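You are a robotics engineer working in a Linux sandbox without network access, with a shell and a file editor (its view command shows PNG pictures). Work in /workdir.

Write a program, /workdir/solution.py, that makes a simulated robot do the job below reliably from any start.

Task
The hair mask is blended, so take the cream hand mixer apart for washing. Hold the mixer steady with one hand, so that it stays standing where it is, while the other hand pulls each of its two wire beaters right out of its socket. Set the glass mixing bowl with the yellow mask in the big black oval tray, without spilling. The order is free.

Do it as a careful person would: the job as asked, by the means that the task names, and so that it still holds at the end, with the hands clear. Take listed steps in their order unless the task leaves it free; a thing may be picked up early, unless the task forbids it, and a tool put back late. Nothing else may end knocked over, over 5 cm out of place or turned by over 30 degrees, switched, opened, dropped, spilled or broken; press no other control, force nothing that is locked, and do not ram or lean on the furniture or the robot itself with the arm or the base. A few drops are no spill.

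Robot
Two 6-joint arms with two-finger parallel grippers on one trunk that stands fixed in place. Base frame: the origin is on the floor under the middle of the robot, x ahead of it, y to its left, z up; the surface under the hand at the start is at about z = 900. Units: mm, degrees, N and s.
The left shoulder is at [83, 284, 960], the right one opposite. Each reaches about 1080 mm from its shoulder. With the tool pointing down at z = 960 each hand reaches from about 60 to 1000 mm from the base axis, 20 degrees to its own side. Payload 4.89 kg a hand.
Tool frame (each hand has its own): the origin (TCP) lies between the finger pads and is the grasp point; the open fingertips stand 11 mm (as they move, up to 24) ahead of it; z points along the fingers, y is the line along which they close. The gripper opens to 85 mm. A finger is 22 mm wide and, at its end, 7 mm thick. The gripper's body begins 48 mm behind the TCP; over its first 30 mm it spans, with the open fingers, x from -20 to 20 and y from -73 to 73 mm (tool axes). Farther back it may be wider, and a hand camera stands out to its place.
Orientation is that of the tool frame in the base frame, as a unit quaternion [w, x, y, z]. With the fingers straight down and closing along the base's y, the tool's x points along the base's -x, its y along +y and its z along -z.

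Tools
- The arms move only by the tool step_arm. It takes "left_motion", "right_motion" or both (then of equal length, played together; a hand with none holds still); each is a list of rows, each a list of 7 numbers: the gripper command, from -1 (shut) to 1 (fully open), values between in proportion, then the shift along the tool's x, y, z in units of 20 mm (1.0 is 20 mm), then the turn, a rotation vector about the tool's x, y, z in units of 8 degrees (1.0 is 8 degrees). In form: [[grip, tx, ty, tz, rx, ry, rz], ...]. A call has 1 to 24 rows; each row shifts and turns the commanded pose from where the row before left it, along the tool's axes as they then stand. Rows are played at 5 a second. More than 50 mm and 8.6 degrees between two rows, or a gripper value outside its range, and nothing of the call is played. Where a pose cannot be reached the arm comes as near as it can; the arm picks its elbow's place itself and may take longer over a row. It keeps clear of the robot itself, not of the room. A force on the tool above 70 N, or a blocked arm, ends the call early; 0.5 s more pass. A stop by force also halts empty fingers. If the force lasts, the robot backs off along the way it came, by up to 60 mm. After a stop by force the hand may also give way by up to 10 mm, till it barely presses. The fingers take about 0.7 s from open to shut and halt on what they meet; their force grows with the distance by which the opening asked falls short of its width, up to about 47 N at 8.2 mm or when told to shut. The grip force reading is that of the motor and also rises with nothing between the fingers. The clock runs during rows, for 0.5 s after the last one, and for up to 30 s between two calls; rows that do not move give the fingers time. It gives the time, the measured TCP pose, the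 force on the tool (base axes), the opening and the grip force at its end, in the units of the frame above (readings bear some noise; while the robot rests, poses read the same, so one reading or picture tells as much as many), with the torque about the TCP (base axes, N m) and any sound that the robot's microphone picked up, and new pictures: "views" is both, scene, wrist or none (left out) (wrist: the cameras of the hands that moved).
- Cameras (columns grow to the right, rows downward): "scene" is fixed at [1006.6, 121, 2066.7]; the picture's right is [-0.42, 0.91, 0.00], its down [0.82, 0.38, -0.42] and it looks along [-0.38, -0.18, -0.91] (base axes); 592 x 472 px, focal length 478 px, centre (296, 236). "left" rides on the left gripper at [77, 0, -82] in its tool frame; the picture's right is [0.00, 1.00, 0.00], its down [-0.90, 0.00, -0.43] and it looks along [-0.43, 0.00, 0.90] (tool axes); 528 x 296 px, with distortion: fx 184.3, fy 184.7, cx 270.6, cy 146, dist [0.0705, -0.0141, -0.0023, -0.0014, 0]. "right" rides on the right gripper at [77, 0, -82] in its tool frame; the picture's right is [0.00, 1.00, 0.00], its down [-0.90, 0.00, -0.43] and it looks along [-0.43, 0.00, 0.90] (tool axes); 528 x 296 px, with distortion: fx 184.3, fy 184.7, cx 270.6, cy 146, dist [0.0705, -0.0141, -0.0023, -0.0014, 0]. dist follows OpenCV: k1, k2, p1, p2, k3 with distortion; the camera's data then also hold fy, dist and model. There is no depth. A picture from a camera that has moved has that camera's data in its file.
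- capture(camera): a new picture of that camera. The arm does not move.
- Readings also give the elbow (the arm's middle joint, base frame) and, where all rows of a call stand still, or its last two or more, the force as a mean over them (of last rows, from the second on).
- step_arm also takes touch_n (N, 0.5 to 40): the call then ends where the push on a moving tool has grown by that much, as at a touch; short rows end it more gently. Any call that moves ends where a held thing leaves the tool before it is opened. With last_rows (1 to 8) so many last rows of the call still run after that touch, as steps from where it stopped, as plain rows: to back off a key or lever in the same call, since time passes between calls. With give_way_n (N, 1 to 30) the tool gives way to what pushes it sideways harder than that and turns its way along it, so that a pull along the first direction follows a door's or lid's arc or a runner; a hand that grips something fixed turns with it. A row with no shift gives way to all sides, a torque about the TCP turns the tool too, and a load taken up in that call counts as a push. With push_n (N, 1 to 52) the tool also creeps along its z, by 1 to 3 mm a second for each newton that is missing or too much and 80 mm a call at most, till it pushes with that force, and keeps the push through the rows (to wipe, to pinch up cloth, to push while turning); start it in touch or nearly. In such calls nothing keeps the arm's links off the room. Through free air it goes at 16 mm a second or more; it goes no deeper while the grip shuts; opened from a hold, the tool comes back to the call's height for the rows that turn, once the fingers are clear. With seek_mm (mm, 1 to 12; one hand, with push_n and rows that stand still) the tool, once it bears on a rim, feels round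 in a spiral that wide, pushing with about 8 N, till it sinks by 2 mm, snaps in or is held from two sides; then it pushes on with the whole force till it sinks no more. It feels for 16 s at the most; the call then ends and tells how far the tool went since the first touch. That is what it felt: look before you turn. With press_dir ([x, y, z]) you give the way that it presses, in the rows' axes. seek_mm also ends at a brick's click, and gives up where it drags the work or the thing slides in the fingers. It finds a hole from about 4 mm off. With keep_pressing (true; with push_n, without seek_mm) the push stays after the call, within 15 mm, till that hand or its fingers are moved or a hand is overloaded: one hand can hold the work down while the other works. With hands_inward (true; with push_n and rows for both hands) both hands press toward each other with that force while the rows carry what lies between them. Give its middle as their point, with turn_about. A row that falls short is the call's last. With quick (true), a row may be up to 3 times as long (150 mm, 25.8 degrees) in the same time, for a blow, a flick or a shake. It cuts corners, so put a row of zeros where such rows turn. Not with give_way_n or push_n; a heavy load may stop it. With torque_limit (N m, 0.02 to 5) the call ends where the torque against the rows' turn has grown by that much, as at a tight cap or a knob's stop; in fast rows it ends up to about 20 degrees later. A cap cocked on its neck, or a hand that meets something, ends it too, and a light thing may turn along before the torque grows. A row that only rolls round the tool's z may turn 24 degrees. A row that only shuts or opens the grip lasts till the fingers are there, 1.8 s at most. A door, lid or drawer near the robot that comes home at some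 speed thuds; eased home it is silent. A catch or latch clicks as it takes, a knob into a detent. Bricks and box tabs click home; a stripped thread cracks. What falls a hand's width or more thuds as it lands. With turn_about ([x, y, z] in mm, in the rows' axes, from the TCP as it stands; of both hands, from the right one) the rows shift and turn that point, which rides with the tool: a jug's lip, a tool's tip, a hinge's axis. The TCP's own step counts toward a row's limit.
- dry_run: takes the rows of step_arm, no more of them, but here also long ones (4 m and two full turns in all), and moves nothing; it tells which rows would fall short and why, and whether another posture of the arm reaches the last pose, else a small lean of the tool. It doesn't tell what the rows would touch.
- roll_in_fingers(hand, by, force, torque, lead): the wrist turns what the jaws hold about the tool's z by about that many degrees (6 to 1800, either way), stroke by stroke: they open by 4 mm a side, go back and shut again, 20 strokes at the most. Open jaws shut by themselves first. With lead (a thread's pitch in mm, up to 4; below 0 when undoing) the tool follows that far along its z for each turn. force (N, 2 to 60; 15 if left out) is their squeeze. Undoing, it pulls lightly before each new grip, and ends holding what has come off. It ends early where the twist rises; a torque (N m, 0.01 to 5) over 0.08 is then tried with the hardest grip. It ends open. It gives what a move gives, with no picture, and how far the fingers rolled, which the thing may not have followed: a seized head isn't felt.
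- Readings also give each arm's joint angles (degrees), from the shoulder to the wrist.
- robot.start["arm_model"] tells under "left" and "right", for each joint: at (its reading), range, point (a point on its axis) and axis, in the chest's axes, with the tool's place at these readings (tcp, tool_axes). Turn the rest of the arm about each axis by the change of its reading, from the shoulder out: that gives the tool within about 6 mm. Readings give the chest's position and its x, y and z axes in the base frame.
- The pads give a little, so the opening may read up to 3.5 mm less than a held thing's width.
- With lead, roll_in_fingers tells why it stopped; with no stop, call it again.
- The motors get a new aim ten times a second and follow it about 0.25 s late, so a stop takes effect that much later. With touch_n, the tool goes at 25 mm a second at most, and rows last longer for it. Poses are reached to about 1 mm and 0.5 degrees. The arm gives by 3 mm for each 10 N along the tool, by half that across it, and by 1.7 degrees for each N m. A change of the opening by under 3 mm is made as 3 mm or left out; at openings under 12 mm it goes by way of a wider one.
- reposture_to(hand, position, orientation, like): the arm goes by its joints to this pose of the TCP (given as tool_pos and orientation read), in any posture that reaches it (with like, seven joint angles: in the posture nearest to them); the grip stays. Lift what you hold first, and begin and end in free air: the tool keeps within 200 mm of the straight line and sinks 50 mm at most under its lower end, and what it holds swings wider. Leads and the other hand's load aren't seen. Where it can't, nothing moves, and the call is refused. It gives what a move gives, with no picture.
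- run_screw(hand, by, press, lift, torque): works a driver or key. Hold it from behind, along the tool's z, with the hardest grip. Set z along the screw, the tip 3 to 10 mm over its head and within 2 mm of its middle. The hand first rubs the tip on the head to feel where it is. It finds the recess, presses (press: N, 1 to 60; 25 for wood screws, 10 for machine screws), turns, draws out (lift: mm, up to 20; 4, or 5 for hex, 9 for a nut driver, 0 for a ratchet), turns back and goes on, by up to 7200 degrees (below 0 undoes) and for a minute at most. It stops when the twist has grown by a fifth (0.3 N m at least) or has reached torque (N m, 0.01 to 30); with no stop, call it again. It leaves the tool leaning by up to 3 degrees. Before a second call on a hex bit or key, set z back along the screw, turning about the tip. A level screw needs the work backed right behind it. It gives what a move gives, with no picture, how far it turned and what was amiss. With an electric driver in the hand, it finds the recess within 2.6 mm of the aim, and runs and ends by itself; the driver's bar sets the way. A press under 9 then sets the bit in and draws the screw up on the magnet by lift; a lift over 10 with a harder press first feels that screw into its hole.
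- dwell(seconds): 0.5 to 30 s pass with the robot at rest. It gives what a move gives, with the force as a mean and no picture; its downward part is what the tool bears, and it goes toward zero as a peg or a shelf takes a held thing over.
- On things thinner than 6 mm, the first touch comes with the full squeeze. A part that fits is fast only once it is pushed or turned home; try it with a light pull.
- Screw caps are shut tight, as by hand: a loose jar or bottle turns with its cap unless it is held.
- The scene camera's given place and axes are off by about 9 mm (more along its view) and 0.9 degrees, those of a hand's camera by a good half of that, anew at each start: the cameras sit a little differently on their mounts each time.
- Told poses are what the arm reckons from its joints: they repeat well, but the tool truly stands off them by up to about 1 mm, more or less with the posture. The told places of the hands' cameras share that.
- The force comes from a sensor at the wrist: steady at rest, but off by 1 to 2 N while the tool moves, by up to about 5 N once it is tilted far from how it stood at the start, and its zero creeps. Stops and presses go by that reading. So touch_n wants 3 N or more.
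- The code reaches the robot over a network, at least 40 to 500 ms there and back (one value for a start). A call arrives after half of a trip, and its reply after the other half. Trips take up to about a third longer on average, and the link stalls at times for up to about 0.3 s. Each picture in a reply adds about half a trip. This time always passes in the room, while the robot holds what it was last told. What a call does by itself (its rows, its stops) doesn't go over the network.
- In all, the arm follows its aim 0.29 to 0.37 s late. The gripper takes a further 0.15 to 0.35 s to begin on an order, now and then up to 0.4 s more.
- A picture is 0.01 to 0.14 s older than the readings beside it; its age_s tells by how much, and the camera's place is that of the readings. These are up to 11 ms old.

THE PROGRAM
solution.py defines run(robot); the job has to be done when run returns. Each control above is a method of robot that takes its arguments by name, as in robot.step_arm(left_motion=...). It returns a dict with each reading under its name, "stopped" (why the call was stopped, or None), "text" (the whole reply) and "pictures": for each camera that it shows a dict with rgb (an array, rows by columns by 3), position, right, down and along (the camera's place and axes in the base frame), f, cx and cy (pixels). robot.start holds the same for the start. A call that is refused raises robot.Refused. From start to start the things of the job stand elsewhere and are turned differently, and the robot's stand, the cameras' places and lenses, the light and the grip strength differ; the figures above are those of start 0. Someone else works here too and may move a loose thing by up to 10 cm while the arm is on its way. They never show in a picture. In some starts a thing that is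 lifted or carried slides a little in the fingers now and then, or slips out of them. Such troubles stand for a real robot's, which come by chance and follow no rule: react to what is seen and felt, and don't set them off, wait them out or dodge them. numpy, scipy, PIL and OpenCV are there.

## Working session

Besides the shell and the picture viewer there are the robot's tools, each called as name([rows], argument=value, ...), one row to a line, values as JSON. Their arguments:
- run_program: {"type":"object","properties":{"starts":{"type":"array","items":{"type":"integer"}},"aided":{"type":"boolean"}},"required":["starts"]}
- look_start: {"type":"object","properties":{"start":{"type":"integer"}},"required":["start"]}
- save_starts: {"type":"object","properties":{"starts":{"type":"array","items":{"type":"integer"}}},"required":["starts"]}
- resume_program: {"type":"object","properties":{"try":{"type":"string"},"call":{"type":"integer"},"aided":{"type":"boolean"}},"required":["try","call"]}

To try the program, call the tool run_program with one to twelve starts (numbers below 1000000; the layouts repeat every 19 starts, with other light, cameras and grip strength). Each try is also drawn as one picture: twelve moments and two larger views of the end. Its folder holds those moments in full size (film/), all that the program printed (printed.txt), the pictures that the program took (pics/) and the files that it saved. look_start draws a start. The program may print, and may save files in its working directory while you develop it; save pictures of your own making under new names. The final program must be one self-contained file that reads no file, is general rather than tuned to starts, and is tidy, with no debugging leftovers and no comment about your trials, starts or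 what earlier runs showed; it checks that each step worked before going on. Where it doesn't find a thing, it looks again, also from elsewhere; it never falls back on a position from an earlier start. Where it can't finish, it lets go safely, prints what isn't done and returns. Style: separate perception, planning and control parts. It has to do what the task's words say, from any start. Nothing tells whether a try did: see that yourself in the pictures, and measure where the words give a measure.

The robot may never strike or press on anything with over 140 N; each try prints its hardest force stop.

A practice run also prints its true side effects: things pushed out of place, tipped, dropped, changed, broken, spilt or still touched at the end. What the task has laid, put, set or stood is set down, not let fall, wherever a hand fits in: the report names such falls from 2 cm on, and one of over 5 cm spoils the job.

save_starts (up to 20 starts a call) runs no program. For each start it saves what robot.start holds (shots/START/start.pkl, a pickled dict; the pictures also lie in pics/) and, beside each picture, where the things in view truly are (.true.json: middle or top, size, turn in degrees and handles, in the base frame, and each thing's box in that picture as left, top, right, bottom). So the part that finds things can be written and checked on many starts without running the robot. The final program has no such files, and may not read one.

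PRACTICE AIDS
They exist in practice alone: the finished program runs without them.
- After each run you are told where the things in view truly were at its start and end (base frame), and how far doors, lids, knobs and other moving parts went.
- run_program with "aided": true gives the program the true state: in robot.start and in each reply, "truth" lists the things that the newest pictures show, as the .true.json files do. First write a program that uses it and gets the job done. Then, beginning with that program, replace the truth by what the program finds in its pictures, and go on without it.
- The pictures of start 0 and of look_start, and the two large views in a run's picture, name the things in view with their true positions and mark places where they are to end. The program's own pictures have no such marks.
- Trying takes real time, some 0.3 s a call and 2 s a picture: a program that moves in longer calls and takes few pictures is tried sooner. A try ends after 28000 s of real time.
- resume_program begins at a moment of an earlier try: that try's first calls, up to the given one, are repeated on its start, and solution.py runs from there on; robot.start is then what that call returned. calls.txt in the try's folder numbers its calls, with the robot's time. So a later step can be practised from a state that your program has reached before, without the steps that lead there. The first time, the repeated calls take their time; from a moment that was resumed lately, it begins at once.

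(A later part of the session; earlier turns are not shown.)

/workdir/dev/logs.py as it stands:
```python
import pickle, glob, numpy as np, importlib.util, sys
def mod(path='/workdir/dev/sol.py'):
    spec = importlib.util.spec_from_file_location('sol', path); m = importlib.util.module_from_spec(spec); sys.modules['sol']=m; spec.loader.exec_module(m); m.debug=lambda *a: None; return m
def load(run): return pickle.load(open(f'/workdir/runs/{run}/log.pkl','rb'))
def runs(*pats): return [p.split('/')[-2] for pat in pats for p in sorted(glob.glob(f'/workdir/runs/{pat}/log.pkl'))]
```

run_program(starts=[100,101,102,103,104,105,106,107,108,109,110,111], aided=false)

```text
start 100: the program ran to its end; ended at 159 s after 90 calls; force stops 0; side effects: none; picture: runs/018_start100/film.png
truly, at the start (base frame, mm): hand mixer middle [604.0, 117.0, 988.0], turned -88.0 degrees; glass mixing bowl middle [654.0, 310.0, 937.0], turned 172.0 degrees; black tray top [808.0, -374.0, 904.0], turned -28.0 degrees; left beater middle [574.0, 242.0, 1051.0], turned 90.0 degrees; right beater middle [617.0, 242.0, 1051.0], turned 90.0 degrees; green lid of the storage pot middle [605.0, 485.0, 962.0], turned -84.0 degrees; mixer eject button middle [595.0, 53.0, 1044.0], slid to -0.0 (shut 0.0, open 7.0); white storage pot middle [605.0, 485.0, 933.0], turned -84.0 degrees; mixer speed slider middle [592.0, 51.0, 1001.0], slid to -0.0 (shut 0.0, open 24.0); brown lid of the conditioner jar middle [840.0, 373.0, 987.0], turned 120.0 degrees
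truly, at the end (base frame, mm): hand mixer middle [602.0, 117.0, 988.0], turned -90.0 degrees; left mixer spindle middle [573.0, 168.0, 1051.0], turned to -0.1 degrees (shut 0.0, open 360.0); right mixer spindle middle [616.0, 167.0, 1051.0], turned to 0.1 degrees (shut 0.0, open 360.0); glass mixing bowl middle [797.0, -369.0, 941.0], turned 171.0 degrees; black tray top [808.0, -374.0, 904.0], turned -28.0 degrees; right beater middle [446.0, 524.0, 912.0], turned -159.0 degrees; green lid of the storage pot middle [605.0, 485.0, 962.0], turned -84.0 degrees; left beater middle [377.0, 462.0, 912.0], turned -19.0 degrees; white storage pot middle [605.0, 485.0, 933.0], turned -84.0 degrees; silicone spatula middle [568.0, 760.0, 906.0], turned -87.0 degrees; spoon middle [635.0, 655.0, 909.0], turned -82.0 degrees; comb middle [360.0, -360.0, 902.0], turned -95.0 degrees
truly, parts that move: mixer eject button slides from 0 (shut) to 7 (open) mm: -0 at the start, -0 to -0 on the way, -0 at the end; mixer speed slider slides from 0 (shut) to 24 (open) mm: -0 at the start, -0 to -0 on the way, -0 at the end; left mixer spindle turns from 0 (shut) to 360 (open) degrees: -0 at the start, -0.1 to -0 on the way, -0.1 at the end; right mixer spindle turns from 0 (shut) to 360 (open) degrees: 0 at the start, 0 to 0.1 on the way, 0.1 at the end

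start 101: the program ran to its end; ended at 159 s after 90 calls; force stops 0; side effects: none; picture: runs/018_start101/film.png
truly, at the start (base frame, mm): hand mixer middle [554.0, 167.0, 988.0], turned -88.0 degrees; left mixer spindle middle [524.0, 217.0, 1051.0], turned to -0.0 degrees (shut 0.0, open 360.0); glass mixing bowl middle [622.0, 348.0, 937.0], turned 92.0 degrees; black tray top [758.0, -324.0, 904.0], turned -28.0 degrees; left beater middle [524.0, 292.0, 1051.0], turned 90.0 degrees; right beater middle [567.0, 292.0, 1051.0], turned 90.0 degrees; mixer eject button middle [545.0, 103.0, 1044.0], slid to -0.0 (shut 0.0, open 7.0); mixer speed slider middle [542.0, 101.0, 1001.0], slid to -0.0 (shut 0.0, open 24.0); green lid of the storage pot middle [555.0, 535.0, 962.0], turned -84.0 degrees; white storage pot middle [555.0, 535.0, 933.0], turned -84.0 degrees; comb middle [310.0, -310.0, 902.0], turned -95.0 degrees; brown lid of the conditioner jar middle [790.0, 423.0, 987.0], turned 120.0 degrees; mixer cord middle [822.0, 33.0, 933.0]
truly, at the end (base frame, mm): hand mixer middle [555.0, 168.0, 988.0], turned -89.0 degrees; left mixer spindle middle [524.0, 218.0, 1051.0], turned to -0.0 degrees (shut 0.0, open 360.0); right mixer spindle middle [567.0, 218.0, 1051.0], turned to 0.0 degrees (shut 0.0, open 360.0); glass mixing bowl middle [770.0, -340.0, 941.0], turned 81.0 degrees; black tray top [758.0, -324.0, 904.0], turned -28.0 degrees; green lid of the storage pot middle [555.0, 535.0, 962.0], turned -84.0 degrees; right beater middle [399.0, 583.0, 912.0], turned -162.0 degrees; left beater middle [323.0, 513.0, 912.0], turned -20.0 degrees; white storage pot middle [555.0, 535.0, 933.0], turned -84.0 degrees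; spoon middle [585.0, 705.0, 909.0], turned -82.0 degrees; silicone spatula middle [518.0, 810.0, 906.0], turned -87.0 degrees; comb middle [310.0, -310.0, 902.0], turned -95.0 degrees
truly, parts that move: left mixer spindle turns from 0 (shut) to 360 (open) degrees: -0 at the start, -0 to -0 on the way, -0 at the end; mixer eject button slides from 0 (shut) to 7 (open) mm: -0 at the start, -0 to -0 on the way, -0 at the end; mixer speed slider slides from 0 (shut) to 24 (open) mm: -0 at the start, -0 to -0 on the way, -0 at the end; right mixer spindle turns from 0 (shut) to 360 (open) degrees: 0 at the start, 0 to 0 on the way, 0 at the end

start 102: the program ran to its end; ended at 152 s after 90 calls; force stops 0; side effects: none; picture: runs/018_start102/film.png
truly, at the start (base frame, mm): hand mixer middle [554.0, 167.0, 988.0], turned -88.0 degrees; left mixer spindle middle [524.0, 217.0, 1051.0], turned to -0.0 degrees (shut 0.0, open 360.0); right mixer spindle middle [567.0, 217.0, 1051.0], turned to 0.0 degrees (shut 0.0, open 360.0); glass mixing bowl middle [623.0, 351.0, 937.0], turned -87.0 degrees; black tray top [758.0, -324.0, 904.0], turned -28.0 degrees; left beater middle [524.0, 292.0, 1051.0], turned 90.0 degrees; right beater middle [567.0, 292.0, 1051.0], turned 90.0 degrees; green lid of the storage pot middle [555.0, 535.0, 962.0], turned -84.0 degrees; mixer eject button middle [545.0, 103.0, 1044.0], slid to -0.0 (shut 0.0, open 7.0); white storage pot middle [555.0, 535.0, 933.0], turned -84.0 degrees; mixer speed slider middle [542.0, 101.0, 1001.0], slid to -0.0 (shut 0.0, open 24.0); brown lid of the conditioner jar middle [790.0, 423.0, 987.0], turned 120.0 degrees; spoon middle [585.0, 705.0, 909.0], turned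 -82.0 degrees; jar of deep conditioner middle [790.0, 423.0, 945.0], turned 120.0 degrees
truly, at the end (base frame, mm): hand mixer middle [555.0, 168.0, 988.0], turned -89.0 degrees; left mixer spindle middle [524.0, 218.0, 1051.0], turned to -0.0 degrees (shut 0.0, open 360.0); right mixer spindle middle [567.0, 218.0, 1051.0], turned to 0.0 degrees (shut 0.0, open 360.0); glass mixing bowl middle [751.0, -311.0, 941.0], turned -57.0 degrees; black tray top [758.0, -324.0, 904.0], turned -28.0 degrees; green lid of the storage pot middle [555.0, 535.0, 962.0], turned -84.0 degrees; right beater middle [397.0, 604.0, 912.0], turned -160.0 degrees; left beater middle [324.0, 512.0, 912.0], turned -19.0 degrees; white storage pot middle [555.0, 535.0, 933.0], turned -84.0 degrees; spoon middle [585.0, 705.0, 909.0], turned -82.0 degrees; silicone spatula middle [518.0, 810.0, 906.0], turned -87.0 degrees; comb middle [310.0, -310.0, 902.0], turned -95.0 degrees
truly, parts that move: left mixer spindle turns from 0 (shut) to 360 (open) degrees: -0 at the start, -0 to -0 on the way, -0 at the end; right mixer spindle turns from 0 (shut) to 360 (open) degrees: 0 at the start, 0 to 0 on the way, 0 at the end; mixer eject button slides from 0 (shut) to 7 (open) mm: -0 at the start, -0 to -0 on the way, -0 at the end; mixer speed slider slides from 0 (shut) to 24 (open) mm: -0 at the start, -0 to -0 on the way, -0 at the end; microwave door turns from 0 (shut) to 100 (open) degrees: 0 at the start, 0 to 0 on the way, 0 at the end

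start 103: the program ran to its end; ended at 157 s after 92 calls; force stops 0; side effects: none; picture: runs/018_start103/film.png
truly, at the start (base frame, mm): hand mixer middle [554.0, 167.0, 988.0], turned -88.0 degrees; left mixer spindle middle [524.0, 217.0, 1051.0], turned to -0.0 degrees (shut 0.0, open 360.0); right mixer spindle middle [567.0, 217.0, 1051.0], turned to 0.0 degrees (shut 0.0, open 360.0); glass mixing bowl middle [629.0, 342.0, 937.0], turned -94.0 degrees; black tray top [758.0, -324.0, 904.0], turned -28.0 degrees; left beater middle [524.0, 292.0, 1051.0], turned 90.0 degrees; right beater middle [567.0, 292.0, 1051.0], turned 90.0 degrees; mixer eject button middle [545.0, 103.0, 1044.0], slid to -0.0 (shut 0.0, open 7.0); green lid of the storage pot middle [555.0, 535.0, 962.0], turned -84.0 degrees; mixer speed slider middle [542.0, 101.0, 1001.0], slid to -0.0 (shut 0.0, open 24.0); white storage pot middle [555.0, 535.0, 933.0], turned -84.0 degrees; spoon middle [585.0, 705.0, 909.0], turned -82.0 degrees; brown lid of the conditioner jar middle [790.0, 423.0, 987.0], turned 120.0 degrees; comb middle [310.0, -310.0, 902.0], turned -95.0 degrees; jar of deep conditioner middle [790.0, 423.0, 945.0], turned 120.0 degrees; silicone spatula middle [518.0, 810.0, 906.0], turned -87.0 degrees
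truly, at the end (base frame, mm): hand mixer middle [554.0, 167.0, 988.0], turned -90.0 degrees; left mixer spindle middle [524.0, 218.0, 1051.0], turned to -0.0 degrees (shut 0.0, open 360.0); right mixer spindle middle [567.0, 217.0, 1051.0], turned to 0.0 degrees (shut 0.0, open 360.0); glass mixing bowl middle [743.0, -344.0, 941.0], turned -95.0 degrees; black tray top [758.0, -324.0, 904.0], turned -28.0 degrees; green lid of the storage pot middle [555.0, 535.0, 962.0], turned -84.0 degrees; right beater middle [397.0, 594.0, 912.0], turned -163.0 degrees; left beater middle [326.0, 512.0, 912.0], turned -19.0 degrees; white storage pot middle [555.0, 535.0, 933.0], turned -84.0 degrees; spoon middle [585.0, 705.0, 909.0], turned -82.0 degrees; silicone spatula middle [518.0, 810.0, 906.0], turned -87.0 degrees; comb middle [310.0, -310.0, 902.0], turned -95.0 degrees
truly, parts that move: left mixer spindle turns from 0 (shut) to 360 (open) degrees: -0 at the start, -0 to -0 on the way, -0 at the end; right mixer spindle turns from 0 (shut) to 360 (open) degrees: 0 at the start, 0 to 0 on the way, 0 at the end; mixer eject button slides from 0 (shut) to 7 (open) mm: -0 at the start, -0 to -0 on the way, -0 at the end; mixer speed slider slides from 0 (shut) to 24 (open) mm: -0 at the start, -0 to -0 on the way, -0 at the end

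start 104: the program ran to its end; ended at 186 s after 92 calls; force stops 0; side effects: none; picture: runs/018_start104/film.png
truly, at the start (base frame, mm): hand mixer middle [554.0, 167.0, 988.0], turned -88.0 degrees; glass mixing bowl middle [554.0, 356.0, 937.0], turned 163.0 degrees; black tray top [758.0, -324.0, 904.0], turned -28.0 degrees; left beater middle [524.0, 292.0, 1051.0], turned 90.0 degrees; right beater middle [567.0, 292.0, 1051.0], turned 90.0 degrees; mixer eject button middle [545.0, 103.0, 1044.0], slid to -0.0 (shut 0.0, open 7.0); mixer speed slider middle [542.0, 101.0, 1001.0], slid to -0.0 (shut 0.0, open 24.0); green lid of the storage pot middle [555.0, 535.0, 962.0], turned -84.0 degrees; white storage pot middle [555.0, 535.0, 933.0], turned -84.0 degrees; comb middle [310.0, -310.0, 902.0], turned -95.0 degrees
truly, at the end (base frame, mm): hand mixer middle [555.0, 169.0, 988.0], turned -90.0 degrees; left mixer spindle middle [524.0, 219.0, 1051.0], turned to -0.0 degrees (shut 0.0, open 360.0); right mixer spindle middle [567.0, 219.0, 1051.0], turned to 0.0 degrees (shut 0.0, open 360.0); glass mixing bowl middle [751.0, -347.0, 941.0], turned 172.0 degrees; black tray top [758.0, -324.0, 904.0], turned -28.0 degrees; green lid of the storage pot middle [555.0, 535.0, 962.0], turned -84.0 degrees; right beater middle [396.0, 585.0, 912.0], turned -160.0 degrees; left beater middle [324.0, 524.0, 912.0], turned -17.0 degrees; white storage pot middle [555.0, 535.0, 933.0], turned -84.0 degrees; spoon middle [585.0, 705.0, 909.0], turned -82.0 degrees; silicone spatula middle [518.0, 810.0, 906.0], turned -87.0 degrees; comb middle [310.0, -310.0, 902.0], turned -95.0 degrees
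truly, parts that move: mixer eject button slides from 0 (shut) to 7 (open) mm: -0 at the start, -0 to -0 on the way, -0 at the end; mixer speed slider slides from 0 (shut) to 24 (open) mm: -0 at the start, -0 to -0 on the way, -0 at the end; left mixer spindle turns from 0 (shut) to 360 (open) degrees: -0 at the start, -0 to -0 on the way, -0 at the end; right mixer spindle turns from 0 (shut) to 360 (open) degrees: 0 at the start, 0 to 0 on the way, 0 at the end; microwave door turns from 0 (shut) to 100 (open) degrees: 0 at the start, 0 to 0 on the way, 0 at the end

start 105: the program ran to its end; ended at 181 s after 112 calls; force stops 0; side effects: none; picture: runs/018_start105/film.png
truly, at the start (base frame, mm): hand mixer middle [554.0, 167.0, 988.0], turned -88.0 degrees; glass mixing bowl middle [591.0, 347.0, 937.0], turned -95.0 degrees; black tray top [758.0, -324.0, 904.0], turned -28.0 degrees; left beater middle [524.0, 292.0, 1051.0], turned 90.0 degrees; mixer eject button middle [545.0, 103.0, 1044.0], slid to -0.0 (shut 0.0, open 7.0); right beater middle [567.0, 292.0, 1051.0], turned 90.0 degrees; mixer speed slider middle [542.0, 101.0, 1001.0], slid to -0.0 (shut 0.0, open 24.0); green lid of the storage pot middle [555.0, 535.0, 962.0], turned -84.0 degrees; white storage pot middle [555.0, 535.0, 933.0], turned -84.0 degrees; comb middle [310.0, -310.0, 902.0], turned -95.0 degrees
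truly, at the end (base frame, mm): hand mixer middle [555.0, 167.0, 988.0], turned -89.0 degrees; right mixer spindle middle [567.0, 217.0, 1051.0], turned to 0.0 degrees (shut 0.0, open 360.0); glass mixing bowl middle [774.0, -327.0, 941.0], turned -71.0 degrees; black tray top [758.0, -324.0, 904.0], turned -28.0 degrees; green lid of the storage pot middle [555.0, 535.0, 962.0], turned -84.0 degrees; right beater middle [390.0, 574.0, 912.0], turned -163.0 degrees; left beater middle [323.0, 514.0, 912.0], turned -16.0 degrees; white storage pot middle [555.0, 535.0, 933.0], turned -84.0 degrees; spoon middle [585.0, 705.0, 909.0], turned -82.0 degrees; silicone spatula middle [518.0, 810.0, 906.0], turned -87.0 degrees; comb middle [310.0, -310.0, 902.0], turned -95.0 degrees
truly, parts that move: mixer eject button slides from 0 (shut) to 7 (open) mm: -0 at the start, -0 to -0 on the way, -0 at the end; mixer speed slider slides from 0 (shut) to 24 (open) mm: -0 at the start, -0 to -0 on the way, -0 at the end; left mixer spindle turns from 0 (shut) to 360 (open) degrees: -0 at the start, -0 to -0 on the way, -0 at the end; right mixer spindle turns from 0 (shut) to 360 (open) degrees: 0 at the start, 0 to 0 on the way, 0 at the end; microwave door turns from 0 (shut) to 100 (open) degrees: 0 at the start, 0 to 0 on the way, 0 at the end

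start 106: the program ran to its end; ended at 153 s after 90 calls; force stops 0; side effects: none; picture: runs/018_start106/film.png
truly, at the start (base frame, mm): hand mixer middle [554.0, 117.0, 988.0], turned -88.0 degrees; glass mixing bowl middle [488.0, 330.0, 937.0], turned 87.0 degrees; black tray top [758.0, -374.0, 904.0], turned -28.0 degrees; left beater middle [524.0, 242.0, 1051.0], turned 90.0 degrees; right beater middle [567.0, 242.0, 1051.0], turned 90.0 degrees; mixer eject button middle [545.0, 53.0, 1044.0], slid to -0.0 (shut 0.0, open 7.0); mixer speed slider middle [542.0, 51.0, 1001.0], slid to -0.0 (shut 0.0, open 24.0); green lid of the storage pot middle [555.0, 485.0, 962.0], turned -84.0 degrees
truly, at the end (base frame, mm): hand mixer middle [555.0, 118.0, 988.0], turned -89.0 degrees; left mixer spindle middle [524.0, 168.0, 1051.0], turned to 0.0 degrees (shut 0.0, open 360.0); glass mixing bowl middle [776.0, -379.0, 941.0], turned 27.0 degrees; black tray top [758.0, -374.0, 904.0], turned -28.0 degrees; green lid of the storage pot middle [555.0, 485.0, 962.0], turned -84.0 degrees; right beater middle [397.0, 536.0, 912.0], turned -161.0 degrees; left beater middle [324.0, 464.0, 912.0], turned -19.0 degrees; white storage pot middle [555.0, 485.0, 933.0], turned -84.0 degrees; spoon middle [585.0, 655.0, 909.0], turned -82.0 degrees; silicone spatula middle [518.0, 760.0, 906.0], turned -87.0 degrees; comb middle [310.0, -360.0, 902.0], turned -95.0 degrees
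truly, parts that move: mixer eject button slides from 0 (shut) to 7 (open) mm: -0 at the start, -0 to -0 on the way, -0 at the end; mixer speed slider slides from 0 (shut) to 24 (open) mm: -0 at the start, -0 to -0 on the way, -0 at the end; left mixer spindle turns from 0 (shut) to 360 (open) degrees: -0 at the start, -0 to -0 on the way, 0 at the end; right mixer spindle turns from 0 (shut) to 360 (open) degrees: 0 at the start, 0 to 0 on the way, -0 at the end

start 107: the program ran to its end; ended at 158 s after 90 calls; force stops 0; side effects: none; picture: runs/018_start107/film.png
truly, at the start (base frame, mm): hand mixer middle [554.0, 117.0, 988.0], turned -88.0 degrees; left mixer spindle middle [524.0, 167.0, 1051.0], turned to -0.0 degrees (shut 0.0, open 360.0); glass mixing bowl middle [553.0, 293.0, 937.0], turned 2.0 degrees; black tray top [758.0, -374.0, 904.0], turned -28.0 degrees; mixer eject button middle [545.0, 53.0, 1044.0], slid to -0.0 (shut 0.0, open 7.0); left beater middle [524.0, 242.0, 1051.0], turned 90.0 degrees; right beater middle [567.0, 242.0, 1051.0], turned 90.0 degrees; mixer speed slider middle [542.0, 51.0, 1001.0], slid to -0.0 (shut 0.0, open 24.0); green lid of the storage pot middle [555.0, 485.0, 962.0], turned -84.0 degrees; white storage pot middle [555.0, 485.0, 933.0], turned -84.0 degrees
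truly, at the end (base frame, mm): hand mixer middle [554.0, 117.0, 988.0], turned -90.0 degrees; left mixer spindle middle [524.0, 168.0, 1051.0], turned to -0.0 degrees (shut 0.0, open 360.0); right mixer spindle middle [567.0, 167.0, 1051.0], turned to 0.0 degrees (shut 0.0, open 360.0); glass mixing bowl middle [745.0, -368.0, 941.0], turned 1.0 degrees; black tray top [758.0, -374.0, 904.0], turned -28.0 degrees; green lid of the storage pot middle [555.0, 485.0, 962.0], turned -84.0 degrees; right beater middle [399.0, 525.0, 912.0], turned -163.0 degrees; white storage pot middle [555.0, 485.0, 933.0], turned -84.0 degrees; left beater middle [325.0, 463.0, 912.0], turned -19.0 degrees; spoon middle [585.0, 655.0, 909.0], turned -82.0 degrees; silicone spatula middle [518.0, 760.0, 906.0], turned -87.0 degrees; comb middle [310.0, -360.0, 902.0], turned -95.0 degrees
truly, parts that move: left mixer spindle turns from 0 (shut) to 360 (open) degrees: -0 at the start, -0 to -0 on the way, -0 at the end; mixer eject button slides from 0 (shut) to 7 (open) mm: -0 at the start, -0 to -0 on the way, -0 at the end; mixer speed slider slides from 0 (shut) to 24 (open) mm: -0 at the start, -0 to -0 on the way, -0 at the end; right mixer spindle turns from 0 (shut) to 360 (open) degrees: 0 at the start, 0 to 0 on the way, 0 at the end; microwave door turns from 0 (shut) to 100 (open) degrees: 0 at the start, 0 to 0 on the way, 0 at the end

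start 108: the program ran to its end; ended at 146 s after 90 calls; force stops 0; side effects: none; picture: runs/018_start108/film.png
truly, at the start (base frame, mm): hand mixer middle [604.0, 167.0, 988.0], turned -88.0 degrees; left mixer spindle middle [574.0, 217.0, 1051.0], turned to -0.0 degrees (shut 0.0, open 360.0); right mixer spindle middle [617.0, 217.0, 1051.0], turned to 0.0 degrees (shut 0.0, open 360.0); glass mixing bowl middle [629.0, 358.0, 937.0], turned -87.0 degrees; black tray top [808.0, -324.0, 904.0], turned -28.0 degrees; left beater middle [574.0, 292.0, 1051.0], turned 90.0 degrees; right beater middle [617.0, 292.0, 1051.0], turned 90.0 degrees; green lid of the storage pot middle [605.0, 535.0, 962.0], turned -84.0 degrees; white storage pot middle [605.0, 535.0, 933.0], turned -84.0 degrees; mixer eject button middle [595.0, 103.0, 1044.0], slid to -0.0 (shut 0.0, open 7.0); mixer speed slider middle [592.0, 101.0, 1001.0], slid to -0.0 (shut 0.0, open 24.0); brown lid of the conditioner jar middle [840.0, 423.0, 987.0], turned 120.0 degrees; spoon middle [635.0, 705.0, 909.0], turned -82.0 degrees; jar of deep conditioner middle [840.0, 423.0, 945.0], turned 120.0 degrees; comb middle [360.0, -310.0, 902.0], turned -95.0 degrees; silicone spatula middle [568.0, 810.0, 906.0], turned -87.0 degrees
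truly, at the end (base frame, mm): hand mixer middle [604.0, 167.0, 988.0], turned -90.0 degrees; left mixer spindle middle [574.0, 218.0, 1051.0], turned to -0.0 degrees (shut 0.0, open 360.0); right mixer spindle middle [617.0, 217.0, 1051.0], turned to 0.0 degrees (shut 0.0, open 360.0); glass mixing bowl middle [814.0, -309.0, 941.0], turned -79.0 degrees; black tray top [808.0, -324.0, 904.0], turned -28.0 degrees; left beater middle [412.0, 551.0, 912.0], turned -17.0 degrees; green lid of the storage pot middle [605.0, 535.0, 962.0], turned -84.0 degrees; right beater middle [338.0, 483.0, 912.0], turned -160.0 degrees; white storage pot middle [605.0, 535.0, 933.0], turned -84.0 degrees; spoon middle [635.0, 705.0, 909.0], turned -82.0 degrees; silicone spatula middle [568.0, 810.0, 906.0], turned -87.0 degrees; comb middle [360.0, -310.0, 902.0], turned -95.0 degrees
truly, parts that move: left mixer spindle turns from 0 (shut) to 360 (open) degrees: -0 at the start, -0 to -0 on the way, -0 at the end; right mixer spindle turns from 0 (shut) to 360 (open) degrees: 0 at the start, 0 to 0 on the way, 0 at the end; mixer eject button slides from 0 (shut) to 7 (open) mm: -0 at the start, -0 to -0 on the way, -0 at the end; mixer speed slider slides from 0 (shut) to 24 (open) mm: -0 at the start, -0 to -0 on the way, -0 at the end; top right kitchen unit drawer slides from 0 (shut) to 475 (open) mm: 0 at the start, 0 to 0 on the way, 0 at the end; microwave door turns from 0 (shut) to 100 (open) degrees: 0 at the start, 0 to 0 on the way, 0 at the end

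start 109: the program ran to its end; ended at 162 s after 90 calls; force stops 0; side effects: none; picture: runs/018_start109/film.png
truly, at the start (base frame, mm): hand mixer middle [604.0, 167.0, 988.0], turned -88.0 degrees; glass mixing bowl middle [671.0, 370.0, 937.0], turned 102.0 degrees; black tray top [808.0, -324.0, 904.0], turned -28.0 degrees; left beater middle [574.0, 292.0, 1051.0], turned 90.0 degrees; right beater middle [617.0, 292.0, 1051.0], turned 90.0 degrees; mixer eject button middle [595.0, 103.0, 1044.0], slid to -0.0 (shut 0.0, open 7.0); mixer speed slider middle [592.0, 101.0, 1001.0], slid to -0.0 (shut 0.0, open 24.0); green lid of the storage pot middle [605.0, 535.0, 962.0], turned -84.0 degrees; white storage pot middle [605.0, 535.0, 933.0], turned -84.0 degrees
truly, at the end (base frame, mm): hand mixer middle [604.0, 167.0, 988.0], turned -90.0 degrees; left mixer spindle middle [573.0, 218.0, 1051.0], turned to -0.0 degrees (shut 0.0, open 360.0); right mixer spindle middle [616.0, 217.0, 1051.0], turned to 0.0 degrees (shut 0.0, open 360.0); glass mixing bowl middle [803.0, -316.0, 941.0], turned 113.0 degrees; black tray top [808.0, -324.0, 904.0], turned -28.0 degrees; right beater middle [447.0, 575.0, 912.0], turned -161.0 degrees; green lid of the storage pot middle [605.0, 535.0, 962.0], turned -84.0 degrees; left beater middle [373.0, 503.0, 912.0], turned -16.0 degrees; white storage pot middle [605.0, 535.0, 933.0], turned -84.0 degrees; spoon middle [635.0, 705.0, 909.0], turned -82.0 degrees; silicone spatula middle [568.0, 810.0, 906.0], turned -87.0 degrees; comb middle [360.0, -310.0, 902.0], turned -95.0 degrees
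truly, parts that move: mixer eject button slides from 0 (shut) to 7 (open) mm: -0 at the start, -0 to -0 on the way, -0 at the end; mixer speed slider slides from 0 (shut) to 24 (open) mm: -0 at the start, -0 to -0 on the way, -0 at the end; left mixer spindle turns from 0 (shut) to 360 (open) degrees: -0 at the start, -0 to -0 on the way, -0 at the end; right mixer spindle turns from 0 (shut) to 360 (open) degrees: 0 at the start, 0 to 0 on the way, 0 at the end

start 110: the program ran to its end; ended at 190 s after 111 calls; force stops 0; side effects: none; picture: runs/018_start110/film.png
truly, at the start (base frame, mm): hand mixer middle [554.0, 167.0, 988.0], turned -88.0 degrees; glass mixing bowl middle [560.0, 362.0, 937.0], turned -62.0 degrees; black tray top [758.0, -324.0, 904.0], turned -28.0 degrees; left beater middle [524.0, 292.0, 1051.0], turned 90.0 degrees; right beater middle [567.0, 292.0, 1051.0], turned 90.0 degrees; mixer eject button middle [545.0, 103.0, 1044.0], slid to -0.0 (shut 0.0, open 7.0); mixer speed slider middle [542.0, 101.0, 1001.0], slid to -0.0 (shut 0.0, open 24.0); green lid of the storage pot middle [555.0, 535.0, 962.0], turned -84.0 degrees; white storage pot middle [555.0, 535.0, 933.0], turned -84.0 degrees; comb middle [310.0, -310.0, 902.0], turned -95.0 degrees
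truly, at the end (base frame, mm): hand mixer middle [554.0, 168.0, 988.0], turned -89.0 degrees; left mixer spindle middle [524.0, 218.0, 1051.0], turned to 0.0 degrees (shut 0.0, open 360.0); right mixer spindle middle [567.0, 218.0, 1051.0], turned to -0.0 degrees (shut 0.0, open 360.0); glass mixing bowl middle [768.0, -337.0, 941.0], turned -56.0 degrees; black tray top [758.0, -325.0, 904.0], turned -29.0 degrees; green lid of the storage pot middle [555.0, 535.0, 962.0], turned -84.0 degrees; right beater middle [388.0, 582.0, 912.0], turned -160.0 degrees; white storage pot middle [555.0, 535.0, 933.0], turned -84.0 degrees; left beater middle [323.0, 512.0, 912.0], turned -17.0 degrees; spoon middle [585.0, 705.0, 909.0], turned -82.0 degrees; silicone spatula middle [518.0, 810.0, 906.0], turned -87.0 degrees; comb middle [310.0, -310.0, 902.0], turned -95.0 degrees
truly, parts that move: mixer eject button slides from 0 (shut) to 7 (open) mm: -0 at the start, -0 to -0 on the way, -0 at the end; mixer speed slider slides from 0 (shut) to 24 (open) mm: -0 at the start, -0 to -0 on the way, -0 at the end; left mixer spindle turns from 0 (shut) to 360 (open) degrees: -0 at the start, -0 to -0 on the way, 0 at the end; right mixer spindle turns from 0 (shut) to 360 (open) degrees: 0 at the start, 0 to 0 on the way, -0 at the end

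start 111: the program ran to its end; ended at 152 s after 90 calls; force stops 0; side effects: none; picture: runs/018_start111/film.png
truly, at the start (base frame, mm): hand mixer middle [604.0, 167.0, 988.0], turned -88.0 degrees; glass mixing bowl middle [612.0, 353.0, 937.0], turned 155.0 degrees; black tray top [808.0, -324.0, 904.0], turned -28.0 degrees; left beater middle [574.0, 292.0, 1051.0], turned 90.0 degrees; right beater middle [617.0, 292.0, 1051.0], turned 90.0 degrees; mixer eject button middle [595.0, 103.0, 1044.0], slid to -0.0 (shut 0.0, open 7.0); mixer speed slider middle [592.0, 101.0, 1001.0], slid to -0.0 (shut 0.0, open 24.0); green lid of the storage pot middle [605.0, 535.0, 962.0], turned -84.0 degrees; white storage pot middle [605.0, 535.0, 933.0], turned -84.0 degrees; comb middle [360.0, -310.0, 902.0], turned -95.0 degrees; brown lid of the conditioner jar middle [840.0, 423.0, 987.0], turned 120.0 degrees
truly, at the end (base frame, mm): hand mixer middle [603.0, 168.0, 988.0], turned -90.0 degrees; left mixer spindle middle [572.0, 218.0, 1051.0], turned to -0.0 degrees (shut 0.0, open 360.0); right mixer spindle middle [615.0, 218.0, 1051.0], turned to 0.0 degrees (shut 0.0, open 360.0); glass mixing bowl middle [797.0, -286.0, 941.0], turned 165.0 degrees; black tray top [808.0, -324.0, 904.0], turned -28.0 degrees; right beater middle [438.0, 585.0, 912.0], turned -163.0 degrees; green lid of the storage pot middle [605.0, 535.0, 962.0], turned -84.0 degrees; left beater middle [363.0, 523.0, 912.0], turned -17.0 degrees; white storage pot middle [605.0, 535.0, 933.0], turned -84.0 degrees; spoon middle [635.0, 705.0, 909.0], turned -82.0 degrees; silicone spatula middle [568.0, 810.0, 906.0], turned -87.0 degrees; comb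 middle [360.0, -310.0, 902.0], turned -95.0 degrees
truly, parts that move: mixer eject button slides from 0 (shut) to 7 (open) mm: -0 at the start, -0 to -0 on the way, -0 at the end; mixer speed slider slides from 0 (shut) to 24 (open) mm: -0 at the start, -0 to -0 on the way, -0 at the end; left mixer spindle turns from 0 (shut) to 360 (open) degrees: -0 at the start, -0 to -0 on the way, -0 at the end; right mixer spindle turns from 0 (shut) to 360 (open) degrees: 0 at the start, 0 to 0 on the way, 0 at the end
```

```bash
cd /workdir/dev && python summ.py '018*' | cut -c1-330; sed -n '/choose_carry/,$p' /workdir/runs/018_start110/dbg.txt | cut -c1-200
```

```text
018_start100 calls 91 carries 1 slides 0.0 0.5 1.0 1.0 1.0 0.5 0.5 | cal 0.61 | seated ['[21.5, -21.5] [0.52, 0.58]', '[] [0.25, 0.22]'] | gap [44] | None [] | stops [] | short 0 | reach 0 | leant 0 | pan -42.7 | places [('370', '400'), ('450', '460')] | top 954 | moved {} | 
018_start101 calls 91 carries 1 slides 0 5.0 4.5 4.5 5.5 4.0 4.0 | cal 0.57 | seated ['[21.5, -21.5] [0.67, 0.59]', '[] [0.17, 0.23]'] | gap [42] | None [] | stops [] | short 0 | reach 0 | leant 0 | pan -43.7 | places [('320', '450'), ('400', '530')] | top 954 | moved {} | 
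018_start102 calls 91 carries 1 slides 0 2.5 1.5 1.5 1.0 1.0 0.0 | cal 0.58 | seated ['[21.5, -21.5] [0.6, 0.57]', '[] [0.08, 0.3]'] | gap [37] | None [] | stops [] | short 0 | reach 0 | leant 0 | pan -44.3 | places [('320', '450'), ('400', '540')] | top 954 | moved {} | 
018_start103 calls 93 carries 1 slides 0 0.5 1.0 0.0 2.0 0.0 0 | cal 0.58 | seated ['[21.5, -21.5] [0.65, 0.53]', '[] [0.15, 0.18]'] | gap [37] | None [] | stops [] | short 0 | reach 0 | leant 0 | pan -45.0 | places [('320', '450'), ('400', '530')] | top 954 | moved {} | 
018_start104 calls 93 carries 1 slides 0 0.5 1.5 2.0 1.5 0 0 | cal 0.56 | seated ['[21.5, -21.5] [0.59, 0.57]', '[] [0.08, 0.22]'] | gap [40] | None [] | stops [] | short 0 | reach 0 | leant 0 | pan -44.5 | places [('320', '460'), ('400', '520')] | top 954 | moved {} | 
018_start105 calls 113 carries 2 slides 0.5 18.0 0 0.0 1.0 0.0 0 0 | cal 0.58 | seated ['[21.5, -21.5] [0.63, 0.56]', '[] [0.31, 0.2]'] | gap [39, 42] | None [] | stops [] | short 0 | reach 0 | leant 0 | pan -43.7 | places [('320', '450'), ('390', '510')] | top 954 | moved {} | 
018_start106 calls 91 carries 1 slides 2.5 2.0 1.5 2.0 1.0 1.5 | cal 0.61 | seated ['[21.5, -21.5] [0.59, 0.46]', '[] [0.14, 0.14]'] | gap [44] | None [] | stops [] | short 0 | reach 0 | leant 0 | pan -43.1 | places [('320', '400'), ('400', '470')] | top 954 | moved {} | 
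018_start107 calls 91 carries 1 slides 0.0 0.5 1.5 1.0 1.0 1.0 1.0 | cal 0.57 | seated ['[21.5, -21.5] [0.55, 0.49]', '[] [0.09, 0.26]'] | gap [42] | None [] | stops [] | short 0 | reach 0 | leant 0 | pan -42.8 | places [('320', '400'), ('400', '460')] | top 954 | moved {} | 
018_start108 calls 91 carries 1 slides 0 6.0 6.0 7.0 7.5 4.5 5.0 | cal 0.59 | seated ['[21.5, -21.5] [0.61, 0.55]', '[] [0.11, 0.23]'] | gap [37] | None [] | stops [] | short 0 | reach 0 | leant 0 | pan -42.9 | places [('410', '490'), ('340', '420')] | top 954 | moved {} | 
018_start109 calls 91 carries 1 slides 1.0 0.5 1.5 1.5 1.5 0.5 1.0 | cal 0.61 | seated ['[21.5, -21.5] [0.51, 0.55]', '[] [0.11, 0.18]'] | gap [37] | None [] | stops [] | short 0 | reach 0 | leant 0 | pan -42.9 | places [('370', '450'), ('450', '510')] | top 954 | moved {} | 
018_start110 calls 112 carries 2 slides 1.0 1.5 1.5 1.5 2.5 9.0 0.5 0.5 | cal 0.54 | seated ['[21.5, -21.5] [0.58, 0.53]', '[] [0.1, 0.16]'] | gap [44, 179] | None [] | stops [] | short 0 | reach 0 | leant 0 | pan -44.0 | places [('320', '450'), ('390', '520')] | top 954 | moved {} | 
018_start111 calls 91 carries 1 slides 0.5 1.5 2.5 2.0 2.0 0.5 0.5 | cal 0.5 | seated ['[21.5, -21.5] [0.54, 0.56]', '[] [0.07, 0.25]'] | gap [45] | None [] | stops [] | short 0 | reach 0 | leant 0 | pan -43.1 | places [('360', '460'), ('440', '520')] | top 954 | moved {} | 
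choose_carry (('right', 1, np.float64(210.0)), [([559, 364, 915, 210], 915), ([412, 302, 915, 220], 915), ([377, 146, 915, 220], 915), ([445, -5, 915, 220], 915), ([470, -44, 915, 220], 915), ([670, -
gaps [ 37  47  47  50  47  45  44  44  47  51  50  47  47  50  47  47  47  53  51  45  51  51  53  64  87  94 109 127 147 150 153 158 167 173 186 187 178 178 171 175 181] edge 150.0
yaws [210 210 210 210 210 210 220 220 220 220 220 220 220 220 220 220 220 220 220 220 220 220 220 220 220 220 220 220 220 220 220 220 220 220 220 220 220 220 220 220 220]
hand [ 51  79  86  67  58  45  57  49  44  42  55  74  95 117 141 166 188 197 179 161 143 134 114  95  67  60  51  49  49  50  57  70  89  98 117 137 157 180 187 162 138]
   #58 right 11 t 110.1 [430.9, 289.0, 1136.9] F [-0.1, -1.4, 0.7] w 85.1 
   #59 right 1 t 111.7 [430.7, 288.6, 1136.6] F [-0.2, -0.7, 0.3] w 36.3 
   #60 capture right
measure_bowl [559.5 361.9 901.7  -0. ] [0.55]
   #61 right 5 t 113.8 [468.0, 309.5, 1031.2] F [0.3, -0.7, 0.1] w 36.3 
   #62 capture right
measure_bowl [560.2 362.  901.8  -0. ] [0.56]
   #63 right 7 t 118.2 [491.6, 322.4, 966.7] F [-0.6, -0.4, 1.0] w 36.3 
   #64 capture right
   #65 right 1 t 121.0 [491.7, 322.0, 966.1] F [0.2, -0.5, -0.3] w 3.7 
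   #66 capture right
   #67 right 3 t 123.5 [491.6, 325.9, 980.3] F [-0.3, -0.6, -4.2] w 3.7 
   #68 capture right
measure_slide 1.0 
   #69 right 10 t 126.7 [352.0, 250.7, 980.2] F [0.4, -0.4, -3.7] w 3.7 
   #70 capture right
measure_slide 1.5 
   #71 right 9 t 129.6 [316.0, 95.6, 981.9] F [0.0, -0.7, -4.2] w 3.7 
   #72 capture right
measure_slide 1.5 
   #73 right 9 t 132.6 [383.8, -55.8, 981.6] F [-0.5, -1.2, -3.9] w 3.7 
   #74 capture right
measure_slide 1.5 
   #75 right 4 t 134.5 [410.0, -93.7, 981.8] F [0.2, -0.8, -3.9] w 3.7 
   #76 capture right
measure_slide 2.5 
   #77 capture scene
find_tray [ 765.5 -335.1  900.   153.2] [0.67]
   #78 right 17 t 139.6 [610.9, -309.2, 986.6] F [0.0, -0.6, -4.1] w 3.2 
   #79 capture right
measure_slide 9.0 
   #80 right 24 t 141.7 [611.3, -309.4, 978.1] F [0.4, -0.6, -2.5] w 3.2 stopped in row 5 (right hand): the force on the tool changed by as much as was asked; the 
   #81 right 1 t 143.3 [611.3, -309.4, 978.2] F [0.4, -0.6, 0.6] w 29.9 
   #82 right 6 t 145.3 [559.9, -351.2, 1135.1] F [0.3, -1.2, 1.0] w 29.9 
   #83 right 9 t 147.9 [421.1, -571.2, 1249.5] F [0.1, -0.6, 0.3] w 84.9 
   #84 capture scene
find_tray [ 764.6 -335.8  900.   152.7] [0.67]
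   #85 right 10 t 151.2 [596.1, -273.7, 1204.9] F [0.3, -0.7, 0.1] w 84.9 
   #86 capture right
      cal 0.65 [-7.4  0.1  0.3 -0.1 -0.1 -0.2]
spot_bowl [ 677.5 -255.5  900.     0. ] 
measure_bowl [ 670.2 -257.1  903.4    0. ] [0.62]
   #87 right 7 t 153.9 [378.5, -297.0, 1226.1] F [-0.3, -0.6, 0.8] w 84.9 
   #88 capture right
      cal 0.64 [-7.4  0.1  0.3 -0.1 -0.1 -0.2]
   #89 dry_run every row is in reach
choose_carry (('right', 1, np.float64(190.0)), [([670, -257, 921, 190], 920), ([765, -336, 919, 190], 919)])
gaps [203 200 195 193 185 179 189] edge 382.88379438153294
yaws [190 190 190 190 190 190 190]
hand [237 247 267 272 262 252 233]
   #90 right 13 t 158.4 [523.7, -282.4, 1135.6] F [-0.2, -1.3, -0.1] w 84.9 
   #91 right 1 t 160.5 [523.6, -282.4, 1135.6] F [-0.1, -1.3, 0.2] w 36.1 
   #92 capture right
measure_bowl [ 668.8 -253.4  903.1    0. ] [0.55]
   #93 right 5 t 162.6 [564.4, -271.5, 1031.8] F [-0.2, -1.3, 0.0] w 36.1 
   #94 capture right
measure_bowl [ 674.9 -258.5  903.3    0. ] [0.53]
   #95 right 7 t 167.0 [598.2, -272.5, 969.0] F [-0.3, -1.0, 0.1] w 36.1 
   #96 capture right
   #97 right 1 t 168.9 [598.3, -272.4, 968.5] F [-0.4, -0.6, 0.0] w 4.4 
   #98 capture right
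   #99 right 3 t 170.6 [591.8, -270.7, 985.7] F [0.1, -0.8, -4.6] w 4.4 
   #100 capture right
measure_slide 0.5 
   #101 right 8 t 173.4 [687.3, -350.4, 985.6] F [0.0, -1.8, -5.0] w 4.4 
   #102 capture right
measure_slide 0.5 
   #103 right 24 t 176.1 [687.5, -350.2, 967.9] F [0.5, -1.4, -3.7] w 4.4 stopped in row 8 (right hand): the force on the tool changed by as much as was asked; the 
   #104 right 1 t 177.7 [687.5, -350.2, 968.0] F [0.3, -1.5, -0.2] w 32.0 
   #105 right 7 t 180.0 [616.1, -362.0, 1135.6] F [0.1, -1.3, -0.5] w 32.0 
   #106 right 13 t 183.4 [420.8, -570.5, 1249.4] F [0.4, -0.6, 0.7] w 85.1 
   #107 capture scene
find_tray [ 765.3 -336.1  900.   152.6] [0.67]
   #108 right 10 t 186.6 [688.1, -343.7, 1206.1] F [-0.2, -1.4, 0.9] w 85.1 
   #109 capture right
      cal 0.62 [-7.3  0.1  0.4 -0.1 -0.1 -0.1]
spot_bowl [ 768. -337.  900.    0.] 
measure_bowl [ 761.6 -338.9  903.     0. ] [0.64]
   #110 right 10 t 189.9 [420.6, -570.1, 1249.7] F [0.5, -0.8, 0.7] w 85.1 
   #111 capture scene
spot_mixer [543.  216.7 900.   91.4] 
```

```bash
cd /workdir/dev && sed -n '/choose_carry/,$p' /workdir/runs/018_start105/dbg.txt | cut -c1-160 | sed -n '5,32p'; ls /workdir/runs | cut -c1-3 | uniq -c | tr '\n' ' '; cat t5.py; for r in /workdir/runs/0{09,10,11,15,16}_*; do echo -n "$(basename $r): "; grep measure_slide $r/dbg.txt | awk '{printf "%s ",$2}'; echo; done
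```

```text
   #58 right 12 t 102.0 [450.3, 295.7, 1135.0] F [-0.1, 0.2, 0.4] w 85.3 
   #59 right 1 t 103.9 [450.4, 295.6, 1135.1] F [0.0, 0.1, 0.3] w 36.0 
   #60 capture right
measure_bowl [590.5 346.1 901.6  -0. ] [0.65]
   #61 right 5 t 105.8 [491.1, 309.4, 1031.0] F [0.2, 0.6, 1.4] w 36.0 
   #62 capture right
measure_bowl [591.9 346.2 899.6  -0. ] [0.66]
   #63 right 7 t 109.9 [518.0, 318.7, 964.9] F [1.4, 0.5, 1.2] w 36.0 
   #64 capture right
   #65 right 1 t 112.6 [518.3, 318.6, 964.9] F [0.8, -0.6, 1.5] w 4.3 
   #66 capture right
   #67 right 3 t 114.9 [517.1, 319.6, 979.9] F [0.1, 0.4, -3.1] w 4.3 
   #68 capture right
measure_slide 0.5 
   #69 right 11 t 117.9 [385.8, 285.8, 981.1] F [0.8, 2.5, 3.2] w 3.2 
   #70 capture right
measure_slide 18.0 
   #71 right 23 t 119.1 [386.0, 285.6, 980.9] F [1.1, 0.7, 2.0] w 3.2 stopped in row 3 (right hand): the force on the tool changed by as much as was asked; the 
   #72 right 1 t 120.6 [385.9, 285.7, 980.9] F [0.6, 0.2, 0.8] w 29.9 
   #73 right 6 t 122.5 [335.3, 243.5, 1134.9] F [0.8, 0.1, 0.5] w 29.9 
   #74 right 21 t 127.4 [419.0, -570.3, 1249.1] F [1.2, -0.2, 0.4] w 85.0 
   #75 capture scene
find_tray [ 772.7 -329.9  900.   150.9] [0.63]
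   #76 left 8 t 129.9 [370.7, 348.9, 1206.5] F [0.3, 0.1, 0.2] w 85.3 
   #77 capture left
      cal 0.78 [ 2.3 -1.7  2.1 -0.1  0.1 -0.4]
spot_bowl [453.  348.2 900.    0. ] 
measure_bowl [454.6 344.1 901.   -0. ] [0.71]
      1 002       1 003       8 004      10 005       1 006       2 007       8 008       4 009      12 010       8 011       9 015       8 016       8 017      12 018 from logs import *
import cv2,sys,re
from scipy.spatial.transform import Rotation
np.set_printoptions(precision=2, suppress=True, linewidth=200)
S=mod()
def carries(r):
    """yield (reference view, [(view, hanging, fingers, true slide)])"""
    L=load(r); w={'left':85,'right':85}
    class R: start=L[0][2]
    sight=S.Sight(R,lambda h:w[h]); out=[]; cur=None
    for i,(n,k,rep) in enumerate(L):
        if n=='step_arm':
            last=rep
            for h in w: w[h]=rep[h+'_width']
            if w['right']>10: cur=None
        if n=='capture' and k['camera']!='scene':
            v=sight.read(k['camera'],rep['pictures'][k['camera']])
            if k['camera']=='right' and w['right']<10:
                ax=Rotation.from_quat(np.roll(last['right_orientation'],-1)).as_matrix(); p=np.array(last['right_tool_pos'])
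                if cur is None:
                    cur=[]; out.append(cur); o=-S.unit(ax[:,2]*(1,1,0)); off=78.5*o+65*S.UP
                tb=[t for t in rep.get('truth',[]) if 'mixing bowl' in t['name']]
                cur.append((i,v,np.append(p-off,0),ax[:,2],(np.array(tb[0]['centre'])-p) if tb else None))
    return out
if __name__=='__main__':
  tiles=[]
  for r in sorted(runs(*sys.argv[1:])):
    for c in carries(r):
        i,v,h,f,t0=c[0]; ref=S.mask_patch(v,h,np.zeros((1,3)))[0]; s=''
        for i,v,h,f,t in c[1:]:
            sl=np.arange(-5,30,.5); lk=S.mask_patch(v,h,(sl[:,None]-3)*f)@ref
            s+=' %4.1f/%4.1f(%.2f)'%(sl[lk.argmax()],(t-t0)@f if t is not None else np.nan,lk.max())
        print(r,s)
        if r=='010_start24':
            for j in (0,3,-2,-1):
                v=c[j][1]; tiles.append(np.hstack([v.picture['rgb'],np.dstack([np.clip((v.tones[...,1]-0.03)/0.09,0,1)*255]*3).astype(np.uint8)]))
  if tiles: cv2.imwrite('/tmp/a.png',np.vstack(tiles)[...,::-1])
009_start0: 0.5 2.5 2.0 3.5 2.0 0.0 1.5 
009_start1: 1.0 11.5 0 0.5 3.5 3.5 3.0 3.0 
009_start11: 0 0 1.0 0.0 0 0 
009_start3: 0.5 0.5 2.0 2.0 2.5 1.0 4.0 
010_start21: 1.0 1.5 1.5 2.0 1.0 1.0 1.0 
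010_start23: 0 0 0 0.5 0.0 0 0 
010_start24: 0.0 0.0 1.5 0.0 1.0 2.5 inf 
010_start25: 0.0 0.5 2.0 0.5 2.0 0.5 1.5 
010_start26: 0.0 1.5 2.0 1.5 1.5 0.5 1.5 
010_start27: 1.0 0.5 2.0 7.0 7.0 7.0 6.0 
010_start28: 1.5 1.0 4.0 3.0 2.5 2.0 2.0 
010_start29: 0.5 1.5 1.5 1.5 2.0 1.0 1.5 
010_start31: 0.5 3.0 2.0 3.0 3.0 2.5 1.0 
010_start32: 0.0 16.0 0.0 0 0.5 0.5 0 0 
010_start33: 0 1.0 1.0 1.0 1.0 0 0 
010_start34: 1.0 0.5 2.0 1.0 2.0 2.0 1.0 
011_start33: 1.0 5.5 3.5 5.5 3.5 5.5 6.0 
011_start35: 0 1.0 0.5 2.0 1.5 4.0 3.5 
011_start36: 0.0 1.0 1.5 1.0 2.0 1.0 1.0 
011_start37: 1.5 0.5 2.0 1.0 0.0 0.0 
011_start38: 0.0 1.5 1.5 2.0 1.0 0 0.0 
011_start39: 0.0 1.0 1.0 1.0 1.5 0.5 6.5 
011_start40: 0 24.0 0 5.5 10.5 0 0.0 1.5 1.0 
011_start41: 2.0 1.5 2.5 2.0 2.0 1.0 2.0 
015_start5000: 0 0.5 0.5 1.0 0 0.5 0 
015_start5001: 0.0 1.0 5.5 12.5 1.0 1.0 20.0 1.0 1.0 
015_start5002: 0.5 1.0 inf 1.0 1.0 2.0 2.0 0.5 0.5 
015_start5003: 0 0.0 1.5 0 0 0.5 1.0 0 0 
015_start5004: 0 1.0 2.0 2.0 1.5 0.5 1.0 
015_start5005: 0 2.0 0.5 0.5 1.0 0.5 1.0 
015_start5006: 0 0 0.0 1.0 0.0 1.5 2.5 0.0 1.5 
015_start5007: 0 0 3.0 0.5 1.0 1.5 0.0 
015_start5008: 0 17.5 0 2.0 8.0 15.0 1.0 23.0 
016_start40: 0 0.5 1.0 2.0 2.5 2.5 7.0 
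016_start41: 0.0 8.5 2.0 1.0 3.5 14.5 1.0 1.5 1.5 
016_start5001: 2.0 2.5 2.5 3.0 2.0 0.5 2.5 
016_start5003: 0 2.5 0.0 0.0 0 2.0 0.5 0.0 0.0 
016_start5004: 0.5 0.0 2.0 1.0 1.0 0.5 1.0 
016_start5005: 0.5 1.5 1.0 2.0 1.5 1.0 0.5 
016_start5006: 0.0 1.0 1.5 1.5 0.5 0.0 0.0 
016_start5007: 0 0.0 2.0 
```

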